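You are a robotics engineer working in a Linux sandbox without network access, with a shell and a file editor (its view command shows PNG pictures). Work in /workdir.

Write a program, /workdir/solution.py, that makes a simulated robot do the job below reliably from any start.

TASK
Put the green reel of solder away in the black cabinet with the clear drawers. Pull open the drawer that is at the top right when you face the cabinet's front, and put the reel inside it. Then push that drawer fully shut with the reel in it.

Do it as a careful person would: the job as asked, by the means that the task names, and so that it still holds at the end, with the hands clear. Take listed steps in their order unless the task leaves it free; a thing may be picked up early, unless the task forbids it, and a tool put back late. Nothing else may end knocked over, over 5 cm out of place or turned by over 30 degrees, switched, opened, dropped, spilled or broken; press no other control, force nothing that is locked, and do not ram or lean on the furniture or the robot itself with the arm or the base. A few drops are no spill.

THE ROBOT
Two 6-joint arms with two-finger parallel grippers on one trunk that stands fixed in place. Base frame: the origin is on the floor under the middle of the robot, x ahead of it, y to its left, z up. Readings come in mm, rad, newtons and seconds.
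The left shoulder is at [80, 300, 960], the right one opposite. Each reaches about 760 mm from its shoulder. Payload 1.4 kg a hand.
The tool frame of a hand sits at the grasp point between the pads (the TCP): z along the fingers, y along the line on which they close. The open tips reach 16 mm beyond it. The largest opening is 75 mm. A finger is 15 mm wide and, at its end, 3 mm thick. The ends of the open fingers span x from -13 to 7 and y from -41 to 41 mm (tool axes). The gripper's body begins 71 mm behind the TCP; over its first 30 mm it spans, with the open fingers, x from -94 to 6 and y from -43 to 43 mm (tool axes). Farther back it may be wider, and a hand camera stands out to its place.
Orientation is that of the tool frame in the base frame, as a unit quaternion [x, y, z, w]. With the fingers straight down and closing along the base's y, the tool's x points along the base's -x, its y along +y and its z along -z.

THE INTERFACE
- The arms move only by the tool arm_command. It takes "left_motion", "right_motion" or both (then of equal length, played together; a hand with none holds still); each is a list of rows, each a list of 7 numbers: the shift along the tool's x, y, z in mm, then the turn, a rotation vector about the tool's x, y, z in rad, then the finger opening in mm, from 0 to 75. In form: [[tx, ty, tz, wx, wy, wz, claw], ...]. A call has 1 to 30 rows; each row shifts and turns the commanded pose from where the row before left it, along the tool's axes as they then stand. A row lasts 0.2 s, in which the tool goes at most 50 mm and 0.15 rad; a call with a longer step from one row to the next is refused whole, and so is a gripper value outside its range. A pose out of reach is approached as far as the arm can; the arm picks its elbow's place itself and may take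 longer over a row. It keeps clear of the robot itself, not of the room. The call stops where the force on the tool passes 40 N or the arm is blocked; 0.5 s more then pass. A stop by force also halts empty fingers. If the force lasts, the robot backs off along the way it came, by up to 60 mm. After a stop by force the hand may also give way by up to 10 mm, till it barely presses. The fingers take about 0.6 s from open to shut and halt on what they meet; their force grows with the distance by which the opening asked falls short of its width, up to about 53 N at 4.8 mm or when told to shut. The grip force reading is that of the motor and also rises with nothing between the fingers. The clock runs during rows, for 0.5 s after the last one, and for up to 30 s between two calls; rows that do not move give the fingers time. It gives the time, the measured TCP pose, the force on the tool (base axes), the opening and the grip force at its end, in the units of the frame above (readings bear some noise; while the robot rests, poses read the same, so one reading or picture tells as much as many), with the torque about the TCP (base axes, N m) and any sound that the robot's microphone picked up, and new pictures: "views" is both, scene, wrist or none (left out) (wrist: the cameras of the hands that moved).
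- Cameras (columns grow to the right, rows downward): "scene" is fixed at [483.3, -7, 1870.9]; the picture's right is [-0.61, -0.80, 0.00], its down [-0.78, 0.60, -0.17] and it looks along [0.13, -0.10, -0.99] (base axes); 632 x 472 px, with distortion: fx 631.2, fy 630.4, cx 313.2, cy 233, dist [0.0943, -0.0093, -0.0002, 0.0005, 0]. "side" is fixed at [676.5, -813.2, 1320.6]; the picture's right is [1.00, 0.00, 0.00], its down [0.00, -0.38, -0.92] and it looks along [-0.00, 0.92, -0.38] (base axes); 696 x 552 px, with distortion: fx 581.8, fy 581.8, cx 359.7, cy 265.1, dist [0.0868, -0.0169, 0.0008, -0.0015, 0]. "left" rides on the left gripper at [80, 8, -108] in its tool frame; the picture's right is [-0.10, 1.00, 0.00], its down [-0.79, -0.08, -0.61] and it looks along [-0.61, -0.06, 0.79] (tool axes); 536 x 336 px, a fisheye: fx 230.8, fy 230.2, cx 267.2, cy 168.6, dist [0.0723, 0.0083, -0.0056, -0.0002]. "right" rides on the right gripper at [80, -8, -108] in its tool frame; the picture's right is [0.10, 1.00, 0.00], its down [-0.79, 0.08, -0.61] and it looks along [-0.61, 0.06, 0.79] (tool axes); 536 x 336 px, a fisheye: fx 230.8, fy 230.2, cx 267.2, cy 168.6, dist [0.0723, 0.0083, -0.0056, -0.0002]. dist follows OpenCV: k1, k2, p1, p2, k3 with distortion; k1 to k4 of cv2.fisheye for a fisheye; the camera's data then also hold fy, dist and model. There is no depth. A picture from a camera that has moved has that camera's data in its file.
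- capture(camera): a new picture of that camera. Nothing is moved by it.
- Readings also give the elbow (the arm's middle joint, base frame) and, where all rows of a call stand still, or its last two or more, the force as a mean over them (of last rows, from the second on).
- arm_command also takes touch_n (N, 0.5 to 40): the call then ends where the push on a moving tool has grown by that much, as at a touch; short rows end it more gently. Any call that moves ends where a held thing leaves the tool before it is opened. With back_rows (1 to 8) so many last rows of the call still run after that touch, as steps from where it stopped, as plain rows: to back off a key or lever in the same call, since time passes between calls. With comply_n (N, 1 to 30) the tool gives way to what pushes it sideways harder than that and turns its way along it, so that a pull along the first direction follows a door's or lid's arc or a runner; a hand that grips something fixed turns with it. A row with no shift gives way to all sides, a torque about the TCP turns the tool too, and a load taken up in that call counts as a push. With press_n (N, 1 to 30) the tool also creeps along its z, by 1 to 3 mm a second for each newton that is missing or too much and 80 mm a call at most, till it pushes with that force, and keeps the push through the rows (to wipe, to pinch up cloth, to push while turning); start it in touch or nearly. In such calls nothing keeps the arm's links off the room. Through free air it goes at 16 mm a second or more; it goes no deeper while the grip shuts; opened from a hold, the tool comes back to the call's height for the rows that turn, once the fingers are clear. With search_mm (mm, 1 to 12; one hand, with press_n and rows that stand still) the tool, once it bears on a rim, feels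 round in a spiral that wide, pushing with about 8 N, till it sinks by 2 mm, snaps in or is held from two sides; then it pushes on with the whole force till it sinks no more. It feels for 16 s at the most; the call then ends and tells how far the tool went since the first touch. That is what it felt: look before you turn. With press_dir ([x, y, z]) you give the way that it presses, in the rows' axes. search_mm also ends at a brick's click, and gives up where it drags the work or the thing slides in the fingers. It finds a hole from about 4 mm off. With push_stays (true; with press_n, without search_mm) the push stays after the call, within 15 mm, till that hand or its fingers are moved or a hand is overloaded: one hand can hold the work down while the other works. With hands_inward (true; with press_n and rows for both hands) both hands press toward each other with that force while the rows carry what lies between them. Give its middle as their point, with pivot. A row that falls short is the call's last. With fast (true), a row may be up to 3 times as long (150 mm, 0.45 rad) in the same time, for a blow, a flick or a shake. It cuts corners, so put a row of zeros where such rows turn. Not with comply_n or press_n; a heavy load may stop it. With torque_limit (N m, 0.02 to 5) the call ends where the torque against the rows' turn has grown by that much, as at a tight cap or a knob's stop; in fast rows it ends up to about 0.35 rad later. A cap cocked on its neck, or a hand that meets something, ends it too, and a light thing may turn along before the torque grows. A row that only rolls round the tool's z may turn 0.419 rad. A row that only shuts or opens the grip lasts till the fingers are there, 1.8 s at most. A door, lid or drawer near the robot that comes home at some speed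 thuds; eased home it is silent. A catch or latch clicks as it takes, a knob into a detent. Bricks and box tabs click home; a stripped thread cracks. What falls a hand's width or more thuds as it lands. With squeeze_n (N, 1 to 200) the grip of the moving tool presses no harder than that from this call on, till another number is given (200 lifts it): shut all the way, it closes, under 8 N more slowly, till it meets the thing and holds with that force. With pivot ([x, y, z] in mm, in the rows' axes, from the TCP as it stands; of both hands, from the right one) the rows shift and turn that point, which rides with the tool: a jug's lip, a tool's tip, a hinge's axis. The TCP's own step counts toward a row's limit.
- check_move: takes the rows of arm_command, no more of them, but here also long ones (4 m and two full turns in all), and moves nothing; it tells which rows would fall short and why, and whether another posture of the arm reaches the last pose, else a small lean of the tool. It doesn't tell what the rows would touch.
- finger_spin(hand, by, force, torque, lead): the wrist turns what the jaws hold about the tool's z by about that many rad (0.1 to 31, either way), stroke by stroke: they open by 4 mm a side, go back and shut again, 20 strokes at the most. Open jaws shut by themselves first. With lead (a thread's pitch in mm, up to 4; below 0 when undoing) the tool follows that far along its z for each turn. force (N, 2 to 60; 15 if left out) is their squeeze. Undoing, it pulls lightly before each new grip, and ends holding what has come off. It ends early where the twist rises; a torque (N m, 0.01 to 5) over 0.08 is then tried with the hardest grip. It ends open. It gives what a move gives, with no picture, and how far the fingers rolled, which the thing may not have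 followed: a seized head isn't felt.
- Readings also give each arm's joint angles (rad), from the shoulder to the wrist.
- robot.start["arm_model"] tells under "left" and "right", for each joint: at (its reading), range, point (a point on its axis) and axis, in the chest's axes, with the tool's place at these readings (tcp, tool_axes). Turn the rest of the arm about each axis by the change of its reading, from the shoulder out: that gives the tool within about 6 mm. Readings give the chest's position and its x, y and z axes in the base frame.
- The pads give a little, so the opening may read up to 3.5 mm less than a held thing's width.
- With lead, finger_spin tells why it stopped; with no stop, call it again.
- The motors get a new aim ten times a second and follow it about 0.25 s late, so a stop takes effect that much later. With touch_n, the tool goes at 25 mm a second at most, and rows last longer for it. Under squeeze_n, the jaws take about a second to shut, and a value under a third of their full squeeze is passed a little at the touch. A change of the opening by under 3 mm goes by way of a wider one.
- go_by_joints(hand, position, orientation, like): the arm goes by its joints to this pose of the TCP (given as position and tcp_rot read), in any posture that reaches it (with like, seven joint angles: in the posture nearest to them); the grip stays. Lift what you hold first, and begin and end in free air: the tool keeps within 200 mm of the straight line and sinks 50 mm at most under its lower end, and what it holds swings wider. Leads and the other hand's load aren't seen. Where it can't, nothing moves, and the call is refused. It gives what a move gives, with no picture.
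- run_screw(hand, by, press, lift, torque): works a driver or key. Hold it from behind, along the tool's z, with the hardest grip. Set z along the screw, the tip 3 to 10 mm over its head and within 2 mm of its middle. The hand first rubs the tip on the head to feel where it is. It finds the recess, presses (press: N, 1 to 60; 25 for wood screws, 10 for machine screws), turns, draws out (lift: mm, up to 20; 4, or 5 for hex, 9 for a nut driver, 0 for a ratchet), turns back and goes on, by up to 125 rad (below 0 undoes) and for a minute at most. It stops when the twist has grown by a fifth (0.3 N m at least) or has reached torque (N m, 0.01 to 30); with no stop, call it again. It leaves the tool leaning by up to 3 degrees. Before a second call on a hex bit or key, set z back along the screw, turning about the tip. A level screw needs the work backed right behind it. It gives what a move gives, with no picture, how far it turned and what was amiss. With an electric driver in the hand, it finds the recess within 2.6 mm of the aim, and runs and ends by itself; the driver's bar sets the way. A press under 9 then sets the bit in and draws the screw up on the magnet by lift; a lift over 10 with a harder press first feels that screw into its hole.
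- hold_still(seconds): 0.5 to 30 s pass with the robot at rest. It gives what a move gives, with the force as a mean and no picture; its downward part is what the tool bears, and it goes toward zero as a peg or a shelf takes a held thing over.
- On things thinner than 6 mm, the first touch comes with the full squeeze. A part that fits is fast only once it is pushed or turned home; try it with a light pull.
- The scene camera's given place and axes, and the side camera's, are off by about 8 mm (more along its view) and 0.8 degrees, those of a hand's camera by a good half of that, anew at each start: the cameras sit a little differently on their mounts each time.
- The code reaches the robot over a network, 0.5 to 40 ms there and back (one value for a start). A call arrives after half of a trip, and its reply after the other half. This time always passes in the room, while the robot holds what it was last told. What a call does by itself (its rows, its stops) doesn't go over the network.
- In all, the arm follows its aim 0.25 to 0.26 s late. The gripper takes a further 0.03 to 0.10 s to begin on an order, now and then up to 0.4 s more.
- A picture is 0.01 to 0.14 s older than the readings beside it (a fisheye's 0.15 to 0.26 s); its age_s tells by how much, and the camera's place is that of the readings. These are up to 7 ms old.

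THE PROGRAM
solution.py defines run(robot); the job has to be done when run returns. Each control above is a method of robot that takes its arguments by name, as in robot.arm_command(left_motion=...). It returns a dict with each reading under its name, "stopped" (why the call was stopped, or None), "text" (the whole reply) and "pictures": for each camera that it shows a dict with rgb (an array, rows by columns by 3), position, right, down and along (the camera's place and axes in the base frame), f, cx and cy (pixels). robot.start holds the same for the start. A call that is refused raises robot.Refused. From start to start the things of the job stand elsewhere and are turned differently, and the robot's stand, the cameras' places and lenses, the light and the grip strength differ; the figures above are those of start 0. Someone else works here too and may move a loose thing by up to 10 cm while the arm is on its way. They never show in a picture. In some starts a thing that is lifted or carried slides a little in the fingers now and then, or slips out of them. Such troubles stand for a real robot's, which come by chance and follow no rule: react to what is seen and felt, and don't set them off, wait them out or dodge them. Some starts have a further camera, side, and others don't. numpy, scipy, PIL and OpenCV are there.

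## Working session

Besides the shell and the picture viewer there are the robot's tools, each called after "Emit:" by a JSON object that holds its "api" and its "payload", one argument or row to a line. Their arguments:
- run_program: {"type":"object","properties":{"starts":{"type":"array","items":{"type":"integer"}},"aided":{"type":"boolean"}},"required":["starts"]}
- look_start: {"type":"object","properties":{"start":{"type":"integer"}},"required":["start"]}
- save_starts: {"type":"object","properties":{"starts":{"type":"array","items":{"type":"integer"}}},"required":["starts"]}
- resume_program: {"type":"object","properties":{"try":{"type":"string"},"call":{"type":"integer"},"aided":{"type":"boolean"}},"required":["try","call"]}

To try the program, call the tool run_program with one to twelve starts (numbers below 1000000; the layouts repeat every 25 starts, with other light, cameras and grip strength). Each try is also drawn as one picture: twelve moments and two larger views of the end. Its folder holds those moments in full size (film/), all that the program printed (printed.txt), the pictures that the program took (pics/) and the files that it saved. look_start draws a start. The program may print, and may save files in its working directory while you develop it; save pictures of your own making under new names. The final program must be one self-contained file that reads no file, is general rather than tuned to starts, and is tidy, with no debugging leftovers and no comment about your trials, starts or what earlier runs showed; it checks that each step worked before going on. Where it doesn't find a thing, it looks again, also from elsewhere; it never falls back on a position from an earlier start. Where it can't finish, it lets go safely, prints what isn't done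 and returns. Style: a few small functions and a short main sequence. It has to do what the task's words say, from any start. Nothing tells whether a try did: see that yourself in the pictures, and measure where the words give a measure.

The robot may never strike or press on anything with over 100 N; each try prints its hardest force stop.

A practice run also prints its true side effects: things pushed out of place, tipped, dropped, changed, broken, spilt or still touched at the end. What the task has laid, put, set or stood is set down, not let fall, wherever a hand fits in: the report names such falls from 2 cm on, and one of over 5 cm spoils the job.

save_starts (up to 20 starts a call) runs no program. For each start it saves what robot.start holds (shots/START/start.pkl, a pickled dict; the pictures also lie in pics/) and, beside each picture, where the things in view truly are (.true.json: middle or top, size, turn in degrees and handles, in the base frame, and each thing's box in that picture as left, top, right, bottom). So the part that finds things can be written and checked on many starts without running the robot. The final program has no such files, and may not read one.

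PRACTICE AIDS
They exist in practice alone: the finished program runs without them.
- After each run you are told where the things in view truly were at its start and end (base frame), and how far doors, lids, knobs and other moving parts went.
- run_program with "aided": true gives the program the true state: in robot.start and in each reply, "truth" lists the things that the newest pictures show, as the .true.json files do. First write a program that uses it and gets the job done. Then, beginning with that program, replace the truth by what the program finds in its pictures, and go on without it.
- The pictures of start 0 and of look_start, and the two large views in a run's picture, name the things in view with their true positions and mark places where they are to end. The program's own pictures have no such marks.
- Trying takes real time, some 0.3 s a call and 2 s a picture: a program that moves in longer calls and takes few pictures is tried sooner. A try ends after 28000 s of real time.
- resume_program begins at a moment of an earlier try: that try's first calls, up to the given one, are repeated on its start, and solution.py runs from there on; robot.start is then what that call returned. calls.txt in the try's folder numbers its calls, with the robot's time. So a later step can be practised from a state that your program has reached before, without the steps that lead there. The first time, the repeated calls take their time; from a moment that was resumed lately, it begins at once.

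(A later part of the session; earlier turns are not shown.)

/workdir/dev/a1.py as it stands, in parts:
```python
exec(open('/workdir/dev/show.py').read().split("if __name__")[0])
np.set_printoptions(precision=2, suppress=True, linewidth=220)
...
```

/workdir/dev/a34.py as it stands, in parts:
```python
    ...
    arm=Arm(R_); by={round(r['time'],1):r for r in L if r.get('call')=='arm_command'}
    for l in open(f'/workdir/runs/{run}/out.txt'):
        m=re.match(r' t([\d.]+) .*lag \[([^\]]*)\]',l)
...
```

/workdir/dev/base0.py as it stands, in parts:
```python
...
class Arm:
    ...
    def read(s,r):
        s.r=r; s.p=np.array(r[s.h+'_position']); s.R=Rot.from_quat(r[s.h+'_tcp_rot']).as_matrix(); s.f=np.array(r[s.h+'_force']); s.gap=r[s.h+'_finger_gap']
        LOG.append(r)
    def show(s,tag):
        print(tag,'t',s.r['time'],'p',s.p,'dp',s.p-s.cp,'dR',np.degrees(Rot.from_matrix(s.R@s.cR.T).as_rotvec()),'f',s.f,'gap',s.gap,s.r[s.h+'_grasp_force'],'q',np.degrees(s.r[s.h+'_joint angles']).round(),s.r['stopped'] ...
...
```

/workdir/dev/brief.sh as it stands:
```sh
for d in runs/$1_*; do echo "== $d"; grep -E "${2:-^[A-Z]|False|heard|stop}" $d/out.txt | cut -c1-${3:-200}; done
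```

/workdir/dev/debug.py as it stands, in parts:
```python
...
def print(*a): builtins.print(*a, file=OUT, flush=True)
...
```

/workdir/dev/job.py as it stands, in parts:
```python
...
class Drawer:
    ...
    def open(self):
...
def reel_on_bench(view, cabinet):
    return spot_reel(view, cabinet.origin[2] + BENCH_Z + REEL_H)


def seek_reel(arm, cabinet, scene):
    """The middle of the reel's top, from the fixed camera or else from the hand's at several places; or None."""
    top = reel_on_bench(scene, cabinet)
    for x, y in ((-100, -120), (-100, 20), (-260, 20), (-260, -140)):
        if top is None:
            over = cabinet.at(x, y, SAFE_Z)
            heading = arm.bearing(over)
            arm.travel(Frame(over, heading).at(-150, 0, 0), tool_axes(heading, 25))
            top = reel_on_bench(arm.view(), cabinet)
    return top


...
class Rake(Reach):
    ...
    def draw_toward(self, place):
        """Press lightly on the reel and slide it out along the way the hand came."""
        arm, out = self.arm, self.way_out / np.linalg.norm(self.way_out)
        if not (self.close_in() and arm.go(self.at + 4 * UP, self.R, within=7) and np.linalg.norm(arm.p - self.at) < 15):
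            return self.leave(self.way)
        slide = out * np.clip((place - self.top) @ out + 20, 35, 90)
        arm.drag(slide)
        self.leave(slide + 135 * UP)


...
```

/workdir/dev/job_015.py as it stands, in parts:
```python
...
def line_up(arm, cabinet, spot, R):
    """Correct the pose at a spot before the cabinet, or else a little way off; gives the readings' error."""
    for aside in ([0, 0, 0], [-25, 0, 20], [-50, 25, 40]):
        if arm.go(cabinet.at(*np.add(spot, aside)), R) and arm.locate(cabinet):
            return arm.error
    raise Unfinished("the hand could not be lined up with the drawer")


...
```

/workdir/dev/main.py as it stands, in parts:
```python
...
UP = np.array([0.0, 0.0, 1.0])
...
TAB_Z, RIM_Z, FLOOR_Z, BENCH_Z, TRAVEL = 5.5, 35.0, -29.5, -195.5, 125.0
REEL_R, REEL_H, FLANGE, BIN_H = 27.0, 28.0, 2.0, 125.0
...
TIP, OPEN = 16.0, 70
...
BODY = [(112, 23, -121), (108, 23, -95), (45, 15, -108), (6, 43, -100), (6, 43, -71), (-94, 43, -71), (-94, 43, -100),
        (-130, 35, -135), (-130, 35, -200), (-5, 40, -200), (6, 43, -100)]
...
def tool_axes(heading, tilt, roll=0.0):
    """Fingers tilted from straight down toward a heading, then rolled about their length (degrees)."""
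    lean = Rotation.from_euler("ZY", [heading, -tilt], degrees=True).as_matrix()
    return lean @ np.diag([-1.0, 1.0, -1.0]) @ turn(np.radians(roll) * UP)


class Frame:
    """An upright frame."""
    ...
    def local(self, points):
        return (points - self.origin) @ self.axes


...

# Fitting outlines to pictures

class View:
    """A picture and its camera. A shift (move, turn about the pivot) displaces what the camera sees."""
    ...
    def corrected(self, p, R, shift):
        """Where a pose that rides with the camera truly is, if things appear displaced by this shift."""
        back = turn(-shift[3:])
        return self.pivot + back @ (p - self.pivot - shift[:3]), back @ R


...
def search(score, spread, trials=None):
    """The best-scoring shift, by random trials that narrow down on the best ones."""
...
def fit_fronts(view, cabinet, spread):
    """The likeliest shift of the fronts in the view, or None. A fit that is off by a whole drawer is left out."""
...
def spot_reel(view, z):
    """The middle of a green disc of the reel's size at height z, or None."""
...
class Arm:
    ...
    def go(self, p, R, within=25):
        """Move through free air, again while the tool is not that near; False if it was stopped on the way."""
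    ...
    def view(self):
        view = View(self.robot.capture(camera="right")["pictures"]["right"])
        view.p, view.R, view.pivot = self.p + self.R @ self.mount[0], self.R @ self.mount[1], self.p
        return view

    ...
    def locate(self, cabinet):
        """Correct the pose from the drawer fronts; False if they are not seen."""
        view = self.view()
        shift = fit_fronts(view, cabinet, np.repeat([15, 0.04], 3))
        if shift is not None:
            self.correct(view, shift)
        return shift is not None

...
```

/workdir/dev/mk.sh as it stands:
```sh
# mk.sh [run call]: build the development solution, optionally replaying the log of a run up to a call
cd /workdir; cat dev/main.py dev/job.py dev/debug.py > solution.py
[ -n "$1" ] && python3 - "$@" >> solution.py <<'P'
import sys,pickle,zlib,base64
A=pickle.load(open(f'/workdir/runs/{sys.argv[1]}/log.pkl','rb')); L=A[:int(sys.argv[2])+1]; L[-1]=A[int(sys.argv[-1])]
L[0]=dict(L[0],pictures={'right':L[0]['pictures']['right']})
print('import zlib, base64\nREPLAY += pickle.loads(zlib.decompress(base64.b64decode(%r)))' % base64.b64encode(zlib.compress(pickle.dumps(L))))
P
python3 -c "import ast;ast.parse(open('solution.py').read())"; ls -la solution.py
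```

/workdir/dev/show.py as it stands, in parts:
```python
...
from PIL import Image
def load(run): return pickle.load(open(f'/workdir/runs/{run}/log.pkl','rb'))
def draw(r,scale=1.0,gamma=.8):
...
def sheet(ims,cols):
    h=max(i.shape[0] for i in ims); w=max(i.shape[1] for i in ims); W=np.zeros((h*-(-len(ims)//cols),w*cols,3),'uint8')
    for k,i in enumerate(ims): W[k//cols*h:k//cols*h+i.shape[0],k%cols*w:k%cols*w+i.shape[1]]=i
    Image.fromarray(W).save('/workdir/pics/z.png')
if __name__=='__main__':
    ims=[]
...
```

```bash
cd /workdir; sh dev/brief.sh 040 '^(FOUND|PLAN|RAKED|DRAG|PU|LAID|PICK|STOW|STICK|Not|Done)|limit|blocked|reel.*False|thud' 150 | tail -n +9 | head -60; cat runs/040*/printed.txt | tail -5;  awk '/PLAN.*Rake/{c++} c==1' runs/040*/out.txt | cut -c1-200 | head -14
```

```text
STICKS False
FOUND [ -78.5  -26.  -167.5] true (array([ -80. ,  -34. , -181.5]), 0)
PLAN ('Rake', array([69.4, 70. ]), -68, 70, array([ -35.1, -135.5,   90. ]), -11, -11, 44)
DRAGGED (array([-22.6, -87.1,   0. ]),)
RAKED (array([-104. , -102. , -181.5]), 0)
FOUND [-102.3  -95.  -167.5] true (array([-104. , -102. , -181.5]), 0)
PLAN ('Grasp', array([49.3, 52. ]), 0, 70, array([ -91.3, -106.1,  135. ]), 8, 8, 45)
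 t280.9 p [759.1 -48.7 934.3] [23. 90.] e44 miss [-6.   1.6  0.1] lag [0. 0. 0. 0. 0. 0.] f [-9. -2.  1.] gap 43.5 | -0.0 ([683, -175, 754], 0) stoppe
PULLED True touch [-17.4   0.5   4.9]
FOUND [-102.3  -98.  -167.5] true (array([-104. , -102. , -181.5]), 0)
PLAN ('Grasp', array([44., 52.]), 0, 70, array([-100.7,  -97.3,  135. ]), 9, 9, 52)
PUSHEDIN False 0.351
PICKED True
PUSHEDIN False 0.327
LAID True
STOWED True (array([-75. ,  -2. , -15.5]), 0)
PUSHED True
STICKS False
Done: the reel is in the top right drawer, and the drawer is shut.
PLAN ('Rake', array([69.4, 70. ]), -68, 70, array([ -35.1, -135.5,   90. ]), -11, -11, 44)
 t215.3 p [ 668.2 -218.7 1025.1] [69. 78.] e44 miss [ 0.2 -3.  -4.1] lag [ 0.3 -0.1  0.8 -1.2 -0.3  0.6] f [-5.  1. -1.] gap 69.2 | -0.0 ([707, -107, 754], 0) 
 t219.8 p [ 669.7 -215.5  889.5] [70. 78.] e64 miss [1.7 0.2 0.3] lag [ 0.1  0.8  0.   0.7 -0.2 -0.4] f [ 0. -1.  2.] gap 69.2 | -0.0 ([707, -107, 754], 0) 
reel 57 True 0.82 0.82 shift [ 0.3 -5.9 11.3] offset [-15.8  24.4  16.5] twist [-2.4 -3.9  0.8] p [ 670.  -221.4  900.9]
 t223.9 p [ 682.4 -153.1  850.1] [70. 70.] e56 miss [-1.4  1.6  1.3] lag [ 0.1  0.6 -0.  -0.6  0.8  0.7] f [-5. -0.  2.] gap 69.2 | -0.0 ([707, -107, 754], 0) 
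reel 59 True 0.82 0.82 shift [-2.3  1.6 -3.8] offset [-18.   25.9  12.6] twist [-2.5 -5.3  0.8] p [ 680.2 -151.6  846.2]
 t227.2 p [ 694.1 -121.4  826.9] [69. 70.] e49 miss [ 1.5 -0.5  0.7] lag [ 0.1  0.7 -0.4  0.3  0.2  0.1] f [-8. -1.  2.] gap 69.2 | -0.0 ([707, -107, 754], 0) 
reel 61 True 0.93 0.93 shift [-1.1 -0.2 -2.4] offset [-19.1  25.7  10.3] twist [-1.7 -5.3  0.7] p [ 693.  -121.6  824.6]
 t230.7 p [704.2 -83.3 805.2] [69. 70.] e36 miss [ 1.  -3.1  2. ] lag [ 0.3  0.8  0.2 -0.8  0.2  0.3] f [-5. -2.  2.] gap 69.2 | -0.0 ([708, -107, 754], 0) 
 t237.1 p [ 676.4 -150.3  805.4] [72. 72.] e50 miss [-26.8 -70.1   2.2] lag [-1.2  0.1 -0.6  2.4  3.  -0.3] f [-4.  3.  1.] gap 69.4 | -0.0 ([681, -168, 754], 0) 
DRAGGED (array([-22.6, -87.1,   0. ]),)
 t241.5 p [ 681.3 -181.   931.8] [67. 68.] e45 miss [  0.7 -13.7  -2.4] lag [-0.7 -0.4 -1.9  1.8  0.2 -0.8] f [ 5. -1. -0.] gap 69.6 | -0.0 ([683, -175, 754], 0) 
 t246.2 p [ 681.1 -167.2 1071.2] [69. 79.] e39 miss [ 0.5  0.1 -3. ] lag [-0.1 -0.6 -0.7 -0.9 -1.1  0.7] f [ 2. -0. -0.] gap 69.6 | -0.0 ([683, -175, 754], 0) 
RAKED (array([-104. , -102. , -181.5]), 0)
```

View /workdir/runs/040_start24/film.png

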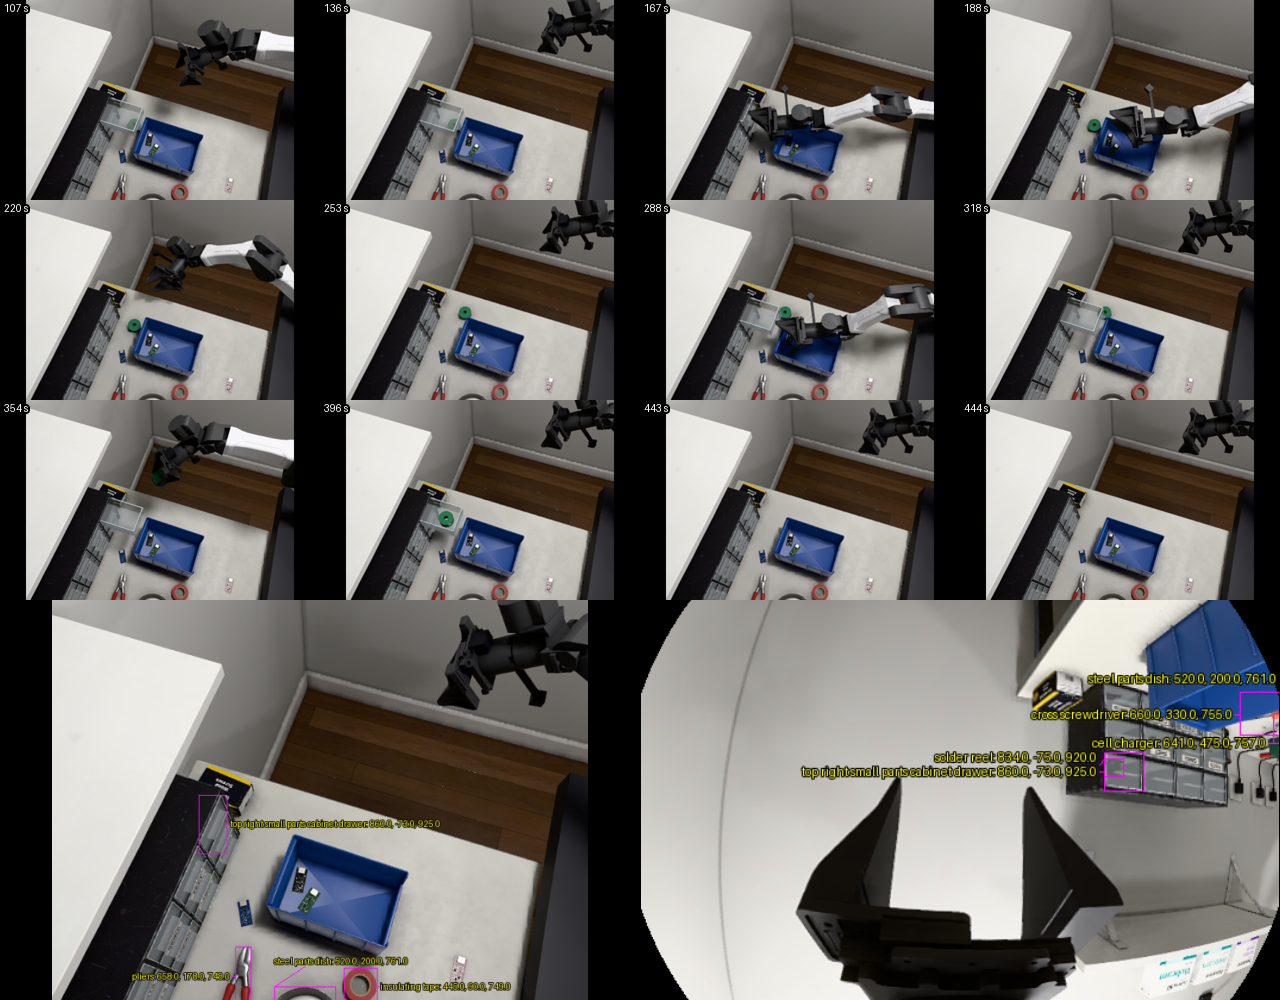

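```bash
cd /workdir; cp dev/main.py dev/main_040.py; cp dev/job.py dev/job_040.py; sh dev/mk.sh 024_start18 26 36
```

```text
-rw-r--r-- 1 agent agent 2388682 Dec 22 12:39 solution.py
```

Emit:
{"api": "resume_program", "payload": {
  "try": "024_start18",
  "call": 36,
  "aided": true
}}

```text
start 18: the program ran to its end; ended at 836 s after 238 calls; force stops 5, the hardest at 40 N; side effects: none; picture: runs/041_start18/film.png
truly, at the start (base frame, mm): top right small parts cabinet drawer middle [860.0, -73.0, 925.0], slid to 0.0 (shut 0.0, open 125.0); solder reel middle [682.0, -173.0, 754.0], turned -72.0 degrees; tester's TEST key middle [474.0, 357.0, 764.0], slid to -0.0 (shut 0.0, open 2.0); cell tester's contact clip middle [465.0, 383.0, 770.0], turned to -0.0 degrees (shut 0.0, open 100.0); cell tester middle [495.0, 380.0, 754.0], turned -96.0 degrees; pencil middle [270.0, 250.0, 744.0], turned -90.0 degrees; steel parts dish middle [520.0, 200.0, 761.0], turned -90.0 degrees; rechargeable cell middle [488.0, 475.0, 742.0], turned -66.0 degrees; rechargeable cell middle [529.0, 448.0, 742.0], turned -116.0 degrees; insulating tape middle [445.0, 90.0, 749.0], turned -90.0 degrees; small circuit board middle [450.0, 520.0, 744.0], turned -83.0 degrees; cross screwdriver middle [660.0, 330.0, 755.0], turned -6.0 degrees; cell charger's contact clip middle [600.0, 475.0, 770.0], turned to -0.0 degrees (shut 0.0, open 100.0); small circuit board middle [542.0, 518.0, 744.0], turned -89.0 degrees; pliers middle [658.0, 178.0, 748.0], turned -81.0 degrees; parts bin middle [540.0, -50.0, 802.0], turned -90.0 degrees
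truly, at the end (base frame, mm): top right small parts cabinet drawer middle [860.0, -73.0, 925.0], slid to -0.0 (shut 0.0, open 125.0); solder reel middle [844.0, -72.0, 920.0], turned -108.0 degrees; tester's TEST key middle [474.0, 357.0, 764.0], slid to -0.0 (shut 0.0, open 2.0); cell tester's contact clip middle [465.0, 383.0, 770.0], turned to -0.0 degrees (shut 0.0, open 100.0); cell tester middle [495.0, 380.0, 754.0], turned -96.0 degrees; pencil middle [270.0, 250.0, 744.0], turned -90.0 degrees; steel parts dish middle [520.0, 200.0, 761.0], turned -90.0 degrees; rechargeable cell middle [488.0, 475.0, 742.0], turned -66.0 degrees; rechargeable cell middle [529.0, 448.0, 742.0], turned -116.0 degrees; insulating tape middle [445.0, 90.0, 749.0], turned -90.0 degrees; small circuit board middle [450.0, 520.0, 744.0], turned -83.0 degrees; cross screwdriver middle [660.0, 330.0, 755.0], turned -6.0 degrees; cell charger's contact clip middle [600.0, 475.0, 770.0], turned to -0.0 degrees (shut 0.0, open 100.0); small circuit board middle [542.0, 518.0, 744.0], turned -89.0 degrees; pliers middle [658.0, 178.0, 748.0], turned -81.0 degrees; cell charger middle [641.0, 475.0, 757.0], turned -90.0 degrees
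truly, parts that move: top right small parts cabinet drawer slides from 0 (shut) to 125 (open) mm: 0 at the start, 0 to 124.8 on the way, -0 at the end; tester's TEST key slides from 0 (shut) to 2 (open) mm: -0 at the start, -0 to -0 on the way, -0 at the end; cell tester's contact clip turns from 0 (shut) to 100 (open) degrees: -0 at the start, -0 to -0 on the way, -0 at the end; cell charger's contact clip turns from 0 (shut) to 100 (open) degrees: -0 at the start, -0 to -0 on the way, -0 at the end; top third small parts cabinet drawer slides from 0 (shut) to 125 (open) mm: 0 at the start, 0 to 0 on the way, 0 at the end; middle right small parts cabinet drawer slides from 0 (shut) to 125 (open) mm: 0 at the start, 0 to 0 on the way, 0 at the end; middle third small parts cabinet drawer slides from 0 (shut) to 125 (open) mm: 0 at the start, 0 to 0 on the way, 0 at the end; bottom right small parts cabinet drawer slides from 0 (shut) to 125 (open) mm: 0 at the start, 0 to 0 on the way, 0 at the end
```

```bash
cd /workdir; sh dev/brief.sh 041 '^(FOUND|PLAN|RAKED|DRAG|PU|LAID|PICK|STOW|STICK|Not|Done)|limit|blocked|reel.*False|thud' 150 | head -60; cat runs/041*/printed.txt | tail -5
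```

```text
== runs/041_start18
FOUND [-101.2  -96.7 -167.5] true (array([-105. , -100. , -181.5]), 0)
PULLED True touch [-21.9   0.6   5.6]
FOUND [ -67.4  -64.6 -167.5] true (array([ -49. ,  -53. , -181.5]), 0)
PLAN None
STOWED False (array([ -49. ,  -53. , -181.5]), 0)
 t160.4 p [778.  -59.2 943.2] [20. 91.] e50 miss [-6.1  1.2  0.3] lag [0. 0. 0. 0. 0. 0.] f [-0.  2. -0.] gap 43.9 | -0.0 ([738, -126, 754], 0) stoppe
PUSHED True
STICKS False
FOUND [ -45.9  -47.1 -167.5] true (array([ -49. ,  -53. , -181.5]), 0)
PLAN ('Rake', array([20.4, 58. ]), -32, 70, array([ -16.2, -139.1,   90. ]), 9, 9, 44)
DRAGGED (array([ -8.9, -76.4,   0. ]),)
RAKED (array([ -49. ,  -50. , -181.5]), 0)
FOUND [ -45.8  -44.1 -167.5] true (array([ -49. ,  -50. , -181.5]), 0)
PLAN ('Rake', array([25.7, 58. ]), -32, 70, array([ -12.2, -139.5,   90. ]), 10, 10, 42)
DRAGGED (array([ -6.8, -78.2,   0. ]),)
RAKED (array([ -48. ,  -48. , -181.5]), 0)
FOUND [ -45.8  -44.1 -167.5] true (array([ -48. ,  -48. , -181.5]), 0)
PLAN ('Rake', array([25.7, 58. ]), -32, 70, array([ -12.2, -139.5,   90. ]), 12, 12, 42)
 t310.9 p [ 757.3 -170.8  783.5] [28. 57.] e51 miss [ -8.4 -42.1 -16.9] lag [0. 0. 0. 0. 0. 0.] f [-7. -0.  1.] gap 69.5 | -0.0 ([740, -119, 754], 0) 
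DRAGGED (array([ -6.8, -78.2,   0. ]),)
RAKED (array([ -47. ,  -46. , -181.5]), 0)
FOUND [ -45.7  -41.1 -167.5] true (array([ -47. ,  -46. , -181.5]), 0)
PLAN ('Rake', array([25.9, 58. ]), -32, 70, array([  -8.4, -139.7,   90. ]), 10, 10, 41)
 t354.9 p [ 749.3 -171.7  774.3] [29. 55.] e49 miss [-16.5 -46.1 -26.1] lag [0. 0. 0. 0. 0. 0.] f [-0. -0.  1.] gap 69.5 | -0.0 ([742, -116, 754], 0) 
DRAGGED (array([ -4.8, -80. ,   0. ]),)
RAKED (array([ -45. ,  -43. , -181.5]), 0)
PULLED True touch [-21.6   1.    5.4]
FOUND [ -64.   -52.7 -167.5] true (array([ -45. ,  -43. , -181.5]), 0)
PLAN None
STOWED False (array([ -45. ,  -43. , -181.5]), 0)
PUSHED True
STICKS False
FOUND [ -42.6  -38.2 -167.5] true (array([ -45. ,  -43. , -181.5]), 0)
PLAN ('Rake', array([21.1, 62. ]), -45, 70, array([  -8.6, -139.7,   90. ]), 5, 5, 50)
RAKED (array([ -46. ,  -43. , -181.5]), 0)
FOUND [ -42.6  -38.2 -167.5] true (array([ -46. ,  -43. , -181.5]), 0)
PLAN ('Rake', array([21.1, 62. ]), -45, 70, array([  -8.6, -139.7,   90. ]), 8, 7, 50)
DRAGGED (array([ -5.1, -83.2,   0. ]),)
RAKED (array([ -55. ,  -95. , -181.5]), 0)
FOUND [ -53.   -89.  -167.5] true (array([ -55. ,  -95. , -181.5]), 0)
PLAN ('Rake', array([12.3, 58. ]), -32, 70, array([ -88.8, -108.2,   90. ]), 23, 22, 55)
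 t599.7 p [ 714.9 -201.7  773.2] [13. 55.] e76 miss [-39.  -26.2 -27.3] lag [0. 0. 0. 0. 0. 0.] f [-2.  0.  0.] gap 69.8 | -0.0 ([733, -168, 754], 0) 
DRAGGED (array([-36.4, -44.4,   0. ]),)
RAKED (array([ -54. ,  -95. , -181.5]), 0)
FOUND [ -50.   -89.  -167.5] true (array([ -54. ,  -95. , -181.5]), 0)
PLAN ('Rake', array([12.2, 58. ]), -32, 70, array([ -90. , -107.3,   90. ]), 24, 24, 53)
DRAGGED (array([-38.4, -45.7,   0. ]),)
RAKED (array([ -53. ,  -94. , -181.5]), 0)
 t678.1 p [778.5 -59.4 941.3] [20. 91.] e51 miss [-6.4  1.4  0.2] lag [0. 0. 0. 0. 0. 0.] f [ 0.  1. -1.] gap 43.9 | -0.0 ([734, -167, 754], 0) stoppe
PULLED True touch [-21.1   0.9   5.4]
FOUND [ -74.4 -103.4 -167.5] true (array([ -53. ,  -94. , -181.5]), 0)
PLAN ('Grasp', array([36.4, 52. ]), 0, 70, array([-112.7,  -83.1,  135. ]), 15, 15, 52)
PUSHEDIN False 0.369
PICKED True
PUSHEDIN False 0.32
LAID True
STOWED True (array([-63. ,   1. , -15.5]), 0)
PUSHED True
STICKS False
```

```bash
cd /workdir; ls runs/041_start18; awk '/PLAN.*Rake/{c++} c==1' runs/041*/out.txt | cut -c1-200 | sed -n '7,12p'; awk '/PLAN.*Rake/{c++} c==5' runs/041*/out.txt | cut -c1-200 | sed -n '7,12p'; cat > dev/a37.py <<'E'
exec(open('/workdir/dev/show.py').read().split("if __name__")[0])
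import re,os
np.set_printoptions(precision=1,suppress=True)
ims=[]
for run in sys.argv[1:]:
    if not os.path.exists(f'/workdir/runs/{run}/log.pkl'): continue
    L=load(run); m=re.search(r'CABINET \[([^\]]*)\] (\S+)',open(f'/workdir/runs/{run}/out.txt').read()); cab=Frame(np.array(m[1].split(),float),float(m[2]))
    for i,r in enumerate(L):
        if 'view' in r and 'kind' not in r and i>6:
            v=View(r['pictures']['right']); v.p,v.R=r['view']; v.pivot=r['hand'][0]; z=cab.origin[2]+BENCH_Z+REEL_H
            a=spot_reel(v,z); sh=fit_fronts(v,cab,np.repeat([15,.04],3)); b=None
            if sh is not None: v.p,v.R=v.corrected(v.p,v.R,sh); b=spot_reel(v,z)
            c=[t['centre'] for t in r['truth'] or [] if t['name']=='solder reel']
            print(run,i,a is not None and cab.local(a),b is not None and cab.local(b),c); ims.append(draw(r,.8))
sheet(ims[:4],2)
E
python3 dev/a37.py 041_start18 039_start24 040_start24 026_start24 027_start13
cat > dev/a33.py <<'E'
exec(open('/workdir/dev/main.py').read())
for t,r,o in [(58,-32,70),(59,-35,70),(62,-45,70),(58,-45,70),(60,-50,70),(63,-58,70),(66,-60,70),(70,-68,70),(63,65,0),(62,75,0),(68,85,0),(64,85,0)]:
    print(t,r,o,[round(((np.r_[BODY,np.multiply(BODY,[1,-1,1])]-[7,o/2,16])@tool_axes(0,t+w,r).T)[:,2].min()+28) for w in (0,4,8)])
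E
python3 dev/a33.py
```

```text
calls.txt
film
film.png
log.pkl
out.txt
pics
printed.txt
solution.py
 t204.8 p [ 760.5 -173.3  826.8] [20. 58.] e55 miss [1.8 1.  3.3] lag [0.  0.7 0.1 0.4 0.  0. ] f [-2. -0.  1.] gap 69.5 | -0.0 ([738, -126, 754], 0) 
reel 58 True 0.93 0.95 shift [-1.6 -0.2 -2.4] offset [16.  12.5  2.4] twist [-4.2 -1.   3.9] p [ 758.9 -173.5  824.3]
 t208.2 p [ 763.9 -132.9  802.8] [21. 58.] e44 miss [ 0.3 -0.3  2.4] lag [ 0.2  1.2 -1.   0.7  0.3  0.1] f [-8. -2.  2.] gap 69.5 | -0.0 ([738, -126, 754], 0) 
 t214.6 p [ 745.9 -208.4  777.9] [21. 56.] e59 miss [-17.7 -75.8 -22.5] lag [-0.1 -1.1 -0.8 -0.1  0.1 -0.4] f [ 7.  2. -4.] gap 69.5 | -0.0 ([738, -123, 754], 0) 
DRAGGED (array([ -8.9, -76.4,   0. ]),)
 t219.2 p [ 758.8 -208.8  957.4] [20. 60.] e45 miss [ 4.1  0.1 26. ] lag [-0.3 -1.3  1.  -0.7 -0.2 -0.4] f [-3.  0. -1.] gap 69.5 | -0.0 ([738, -123, 754], 0) 
 t498.7 p [ 763.1 -160.   828.1] [21. 62.] e60 miss [ 0.8 -0.5  0.2] lag [ 0.1  0.6 -0.2  0.5  0.   0.1] f [-13.  -5.   2.] gap 69.8 | -0.0 ([742, -116, 754], 0) 
reel 152 True 0.93 0.96 shift [-0.7  0.2 -3.4] offset [16.  12.6  3.6] twist [-4.5 -1.   3.9] p [ 762.4 -159.7  824.8]
 t502.1 p [ 767.9 -121.9  813.1] [21. 63.] e51 miss [ 3.  -4.4  8.1] lag [ 0.4  1.5 -0.7  0.8  0.1 -0. ] f [ 2. -1.  1.] gap 69.8 | -0.0 ([742, -116, 754], 0) 
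 t504.7 p [ 767.8 -118.2  812.3] [21. 63.] e50 miss [ 2.9 -0.7  7.3] lag [ 0.3  1.1  0.2  0.2 -0.2 -0.3] f [-0. -1.  3.] gap 69.8 | -0.0 ([742, -116, 754], 0) 
 t507.2 p [ 770.7 -117.7  814.9] [21. 65.] e51 miss [ 5.8 -0.2  9.9] lag [ 0.3  1.  -0.2  2.8  0.2 -0.2] f [ 1. -2.  3.] gap 69.8 | -0.0 ([742, -116, 754], 0) 
 t511.8 p [ 751.9 -247.2  867.6] [22. 57.] e60 miss [ -4.4  10.  -23.4] lag [-1.1 -3.7  4.  -5.9 -0.8  0.6] f [-1.  0. -2.] gap 69.8 | -0.0 ([741, -116, 754], 0) 
041_start18 33 [ -67.3  -64.7 -167.5] [ -45.9  -50.2 -167.5] [[738.0, -126.0, 754.0]]
041_start18 127 [ -64.   -52.7 -167.5] [ -42.7  -41.3 -167.5] [[742.0, -116.0, 754.0]]
041_start18 221 [ -74.3 -103.5 -167.5] [ -59.1  -94.9 -167.5] [[734.0, -167.0, 754.0]]
039_start24 33 [ -87.4  -38.  -167.5] [ -78.4  -37.9 -167.5] [[707.0, -107.0, 754.0]]
039_start24 79 [ -87.4  -38.  -167.5] [ -81.4  -40.9 -167.5] [[707.0, -107.0, 754.0]]
039_start24 122 [ -87.4  -35.  -167.5] [ -81.4  -40.9 -167.5] [[707.0, -107.0, 754.0]]
040_start24 33 [ -87.4  -38.  -167.5] [ -78.4  -37.9 -167.5] [[707.0, -107.0, 754.0]]
026_start24 28 [ -87.4  -38.  -167.5] [ -81.4  -40.9 -167.5] [[707.0, -107.0, 754.0]]
026_start24 39 [ -87.4  -35.  -167.5] [ -78.4  -37.9 -167.5] [[707.0, -107.0, 754.0]]
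026_start24 55 [-108.4  -86.  -167.5] [-102.3  -89.  -167.5] [[693.0, -160.0, 754.0]]
026_start24 71 [-114.4  -83.  -167.5] [-108.3  -89.  -167.5] [[688.0, -159.0, 754.0]]
026_start24 87 [-111.4  -86.  -167.5] [-108.3  -89.  -167.5] [[688.0, -161.0, 754.0]]
58 -32 70 [20, 10, 1]
59 -35 70 [20, 11, 2]
62 -45 70 [25, 16, 7]
58 -45 70 [33, 25, 16]
60 -50 70 [35, 27, 18]
63 -58 70 [40, 31, 23]
66 -60 70 [37, 28, 20]
70 -68 70 [41, 33, 25]
63 65 0 [22, 13, 4]
62 75 0 [32, 26, 19]
68 85 0 [21, 14, 8]
64 85 0 [28, 21, 14]
```

```bash
cd /workdir; python3 - <<'E'
import re
s=open('dev/job.py').read()
s=re.sub(r"POSES = .*","POSES = (58, -45, OPEN), (63, -52, OPEN), (70, -68, OPEN), (62, 75, 0), (64, -85, 0)",s)
s=s.replace("arm.go(self.at + 4 * UP, self.R, within=7) and np.linalg.norm(arm.p - self.at) < 15","arm.go(self.at + 8 * UP, self.R, within=9) and np.linalg.norm(arm.p - self.at) < 22")
s=s.replace("""            top = reel_on_bench(arm.view(), cabinet)
""","""            arm.locate(cabinet)
            top = reel_on_bench(arm.view(), cabinet)
""")
open('dev/job.py','w').write(s)
s=open('dev/a26.py').read()
s=s.replace("} w{np","} o{g.opening:2} w{np")
open('dev/a26.py','w').write(s)
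import pickle
L=pickle.load(open('/workdir/runs/041_start18/log.pkl','rb'))
print([i for i,r in enumerate(L) if r.get('call')=='capture'][:14])
E
grep capture runs/041_start18/calls.txt | head -16 | paste -sd'|'; (python3 dev/a26.py A > /tmp/A.txt &) ; python3 dev/a26.py B C; sleep 2; cat /tmp/A.txt
```

```text
[2, 4, 6, 10, 31, 33, 49, 51, 54, 56, 58, 65, 68, 70]
2 5.6 s capture|4 12.0 s capture|6 20.1 s capture|10 32.3 s capture|27 76.1 s capture|30 87.8 s capture|32 92.0 s capture|41 128.5 s capture|43 133.9 s capture|59 181.9 s capture|61 184.6 s capture|64 197.7 s capture|66 201.5 s capture|68 204.8 s capture|75 233.2 s capture|78 246.4 s capture
B
 -47  R-10 l 10 t63/-52 o70 w 76 53 R  3 l 15 t58/-45 o70 w 92 39 R  9 l  5 t58/-45 o70 w 83 44 R 12 l  0 t58/-45 o70 w 68 45 R 28 l 40 t70/-68 o70 w 33 56 R 34 l 20 t63/-52 o70 w  2 55 2
 -70  R-13 l 15 t58/-45 o70 w108 55 R-12 l  5 t58/-45 o70 w104 58 R  3 l 55 t70/-68 o70 w 56 42 R 24 l 55 t70/-68 o70 w 60 44 G 20 l 10 t52/  0 o70 w 11 47 G 45 l  0 t52/  0 o70 w -3 49 1
 -95               ----               R-13 l 55 t70/-68 o70 w 80 57 R  3 l 55 t70/-68 o70 w 77 59 R 23 l 55 t70/-68 o70 w 68 60 G 18 l 15 t47/ -0 o70 w 16 51 G 46 l  0 t47/  0 o70 w -3 54 1
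C
 -47  R 20 l 35 t64/-85 o 0 w 96 82 R 25 l 30 t64/-85 o 0 w 92 89 R 26 l 15 t64/-85 o 0 w 63 98 G 20 l 20 t52/ -0 o70 w 81 79 G 30 l 20 t42/  0 o70 w 79 79 G 57 l -0 t42/  0 o70 w 57 95 1
 -70  R 16 l  5 t62/ 75 o 0 w 68 82 R 30 l  5 t62/ 75 o 0 w 64 87 R 39 l  0 t62/ 75 o 0 w 56 96 G 20 l 20 t52/  0 o70 w 83 83 G 31 l 20 t42/  0 o70 w 81 84 G 58 l  0 t42/ -0 o70 w 59 99 1
 -95  R 20 l 10 t62/ 75 o 0 w 82 83 R 27 l 15 t62/ 75 o 0 w 80 84 R 30 l 10 t62/ 75 o 0 w 77 94 G 19 l 35 t52/  0 o70 w100 79 G 33 l 20 t42/  0 o70 w 84 88 G 58 l  0 t42/  0 o70 w 61 103 1
A
 -47               ----               R -1 l  0 t63/-52 o70 w 92 38 R -1 l -5 t63/-52 o70 w 83 40 R  7 l 40 t64/-85 o 0 w 48 53 R 31 l 35 t64/-85 o 0 w 33 62 R 32 l 10 t62/ 75 o 0 w  2 55 2
 -70  R-13 l  5 t58/-45 o70 w108 40 R-11 l -5 t58/-45 o70 w104 42 R 10 l 50 t70/-68 o70 w 56 39 R 21 l 45 t70/-68 o70 w 60 54 G 19 l  0 t52/  0 o70 w  9 43 G 55 l  0 t52/  0 o70 w  6 47 1
 -95  R-15 l 55 t70/-68 o70 w 82 38 R -4 l 55 t70/-68 o70 w 80 42 R  7 l 55 t70/-68 o70 w 77 47 R 27 l 55 t70/-68 o70 w 68 51 G 21 l 20 t52/ -0 o70 w 30 54 G 54 l  0 t47/  0 o70 w  6 52 1
```

```bash
cd /workdir; ls; ls dev; wc dev/main.py dev/job.py; cat dev/mk.sh
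```

```text
dev
pics
runs
shots
solution.py
start0
tab.py
a1.py
a10.py
a11.py
a12.py
a13.py
a14.py
a15.py
a16.py
a2.py
a20.py
a21.py
a22.py
a23.py
a24.py
a25.py
a26.py
a27.py
a28.py
a29.py
a3.py
a30.py
a31.py
a32.py
a33.py
a34.py
a35.py
a36.py
a37.py
a4.py
a5.py
a5b.py
a6.py
a7.py
a8.py
a9.py
base0.py
brief.sh
cam.py
core.py
debug.py
errs.pkl
exp1.py
exp2.py
exp3.py
exp_rake.py
fing.pkl
fing0.py
grid0.py
job.py
job_015.py
job_022.py
job_024.py
job_025.py
job_040.py
kin.py
lag0.py
main.py
main_013.py
main_022.py
main_024.py
main_025.py
main_040.py
mk.sh
mont.py
moves.py
opt.py
p1.py
plot.py
reach0.py
scene0.py
scene1.py
scene2.py
scene3.py
show.py
stop_rake.py
t1.py
  451  2634 20491 dev/main.py
  344  1735 14270 dev/job.py
  795  4369 34761 total
# mk.sh [run call]: build the development solution, optionally replaying the log of a run up to a call
cd /workdir; cat dev/main.py dev/job.py dev/debug.py > solution.py
[ -n "$1" ] && python3 - "$@" >> solution.py <<'P'
import sys,pickle,zlib,base64
A=pickle.load(open(f'/workdir/runs/{sys.argv[1]}/log.pkl','rb')); L=A[:int(sys.argv[2])+1]; L[-1]=A[int(sys.argv[-1])]
L[0]=dict(L[0],pictures={'right':L[0]['pictures']['right']})
print('import zlib, base64\nREPLAY += pickle.loads(zlib.decompress(base64.b64decode(%r)))' % base64.b64encode(zlib.compress(pickle.dumps(L))))
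P
python3 -c "import ast;ast.parse(open('solution.py').read())"; ls -la solution.py
```

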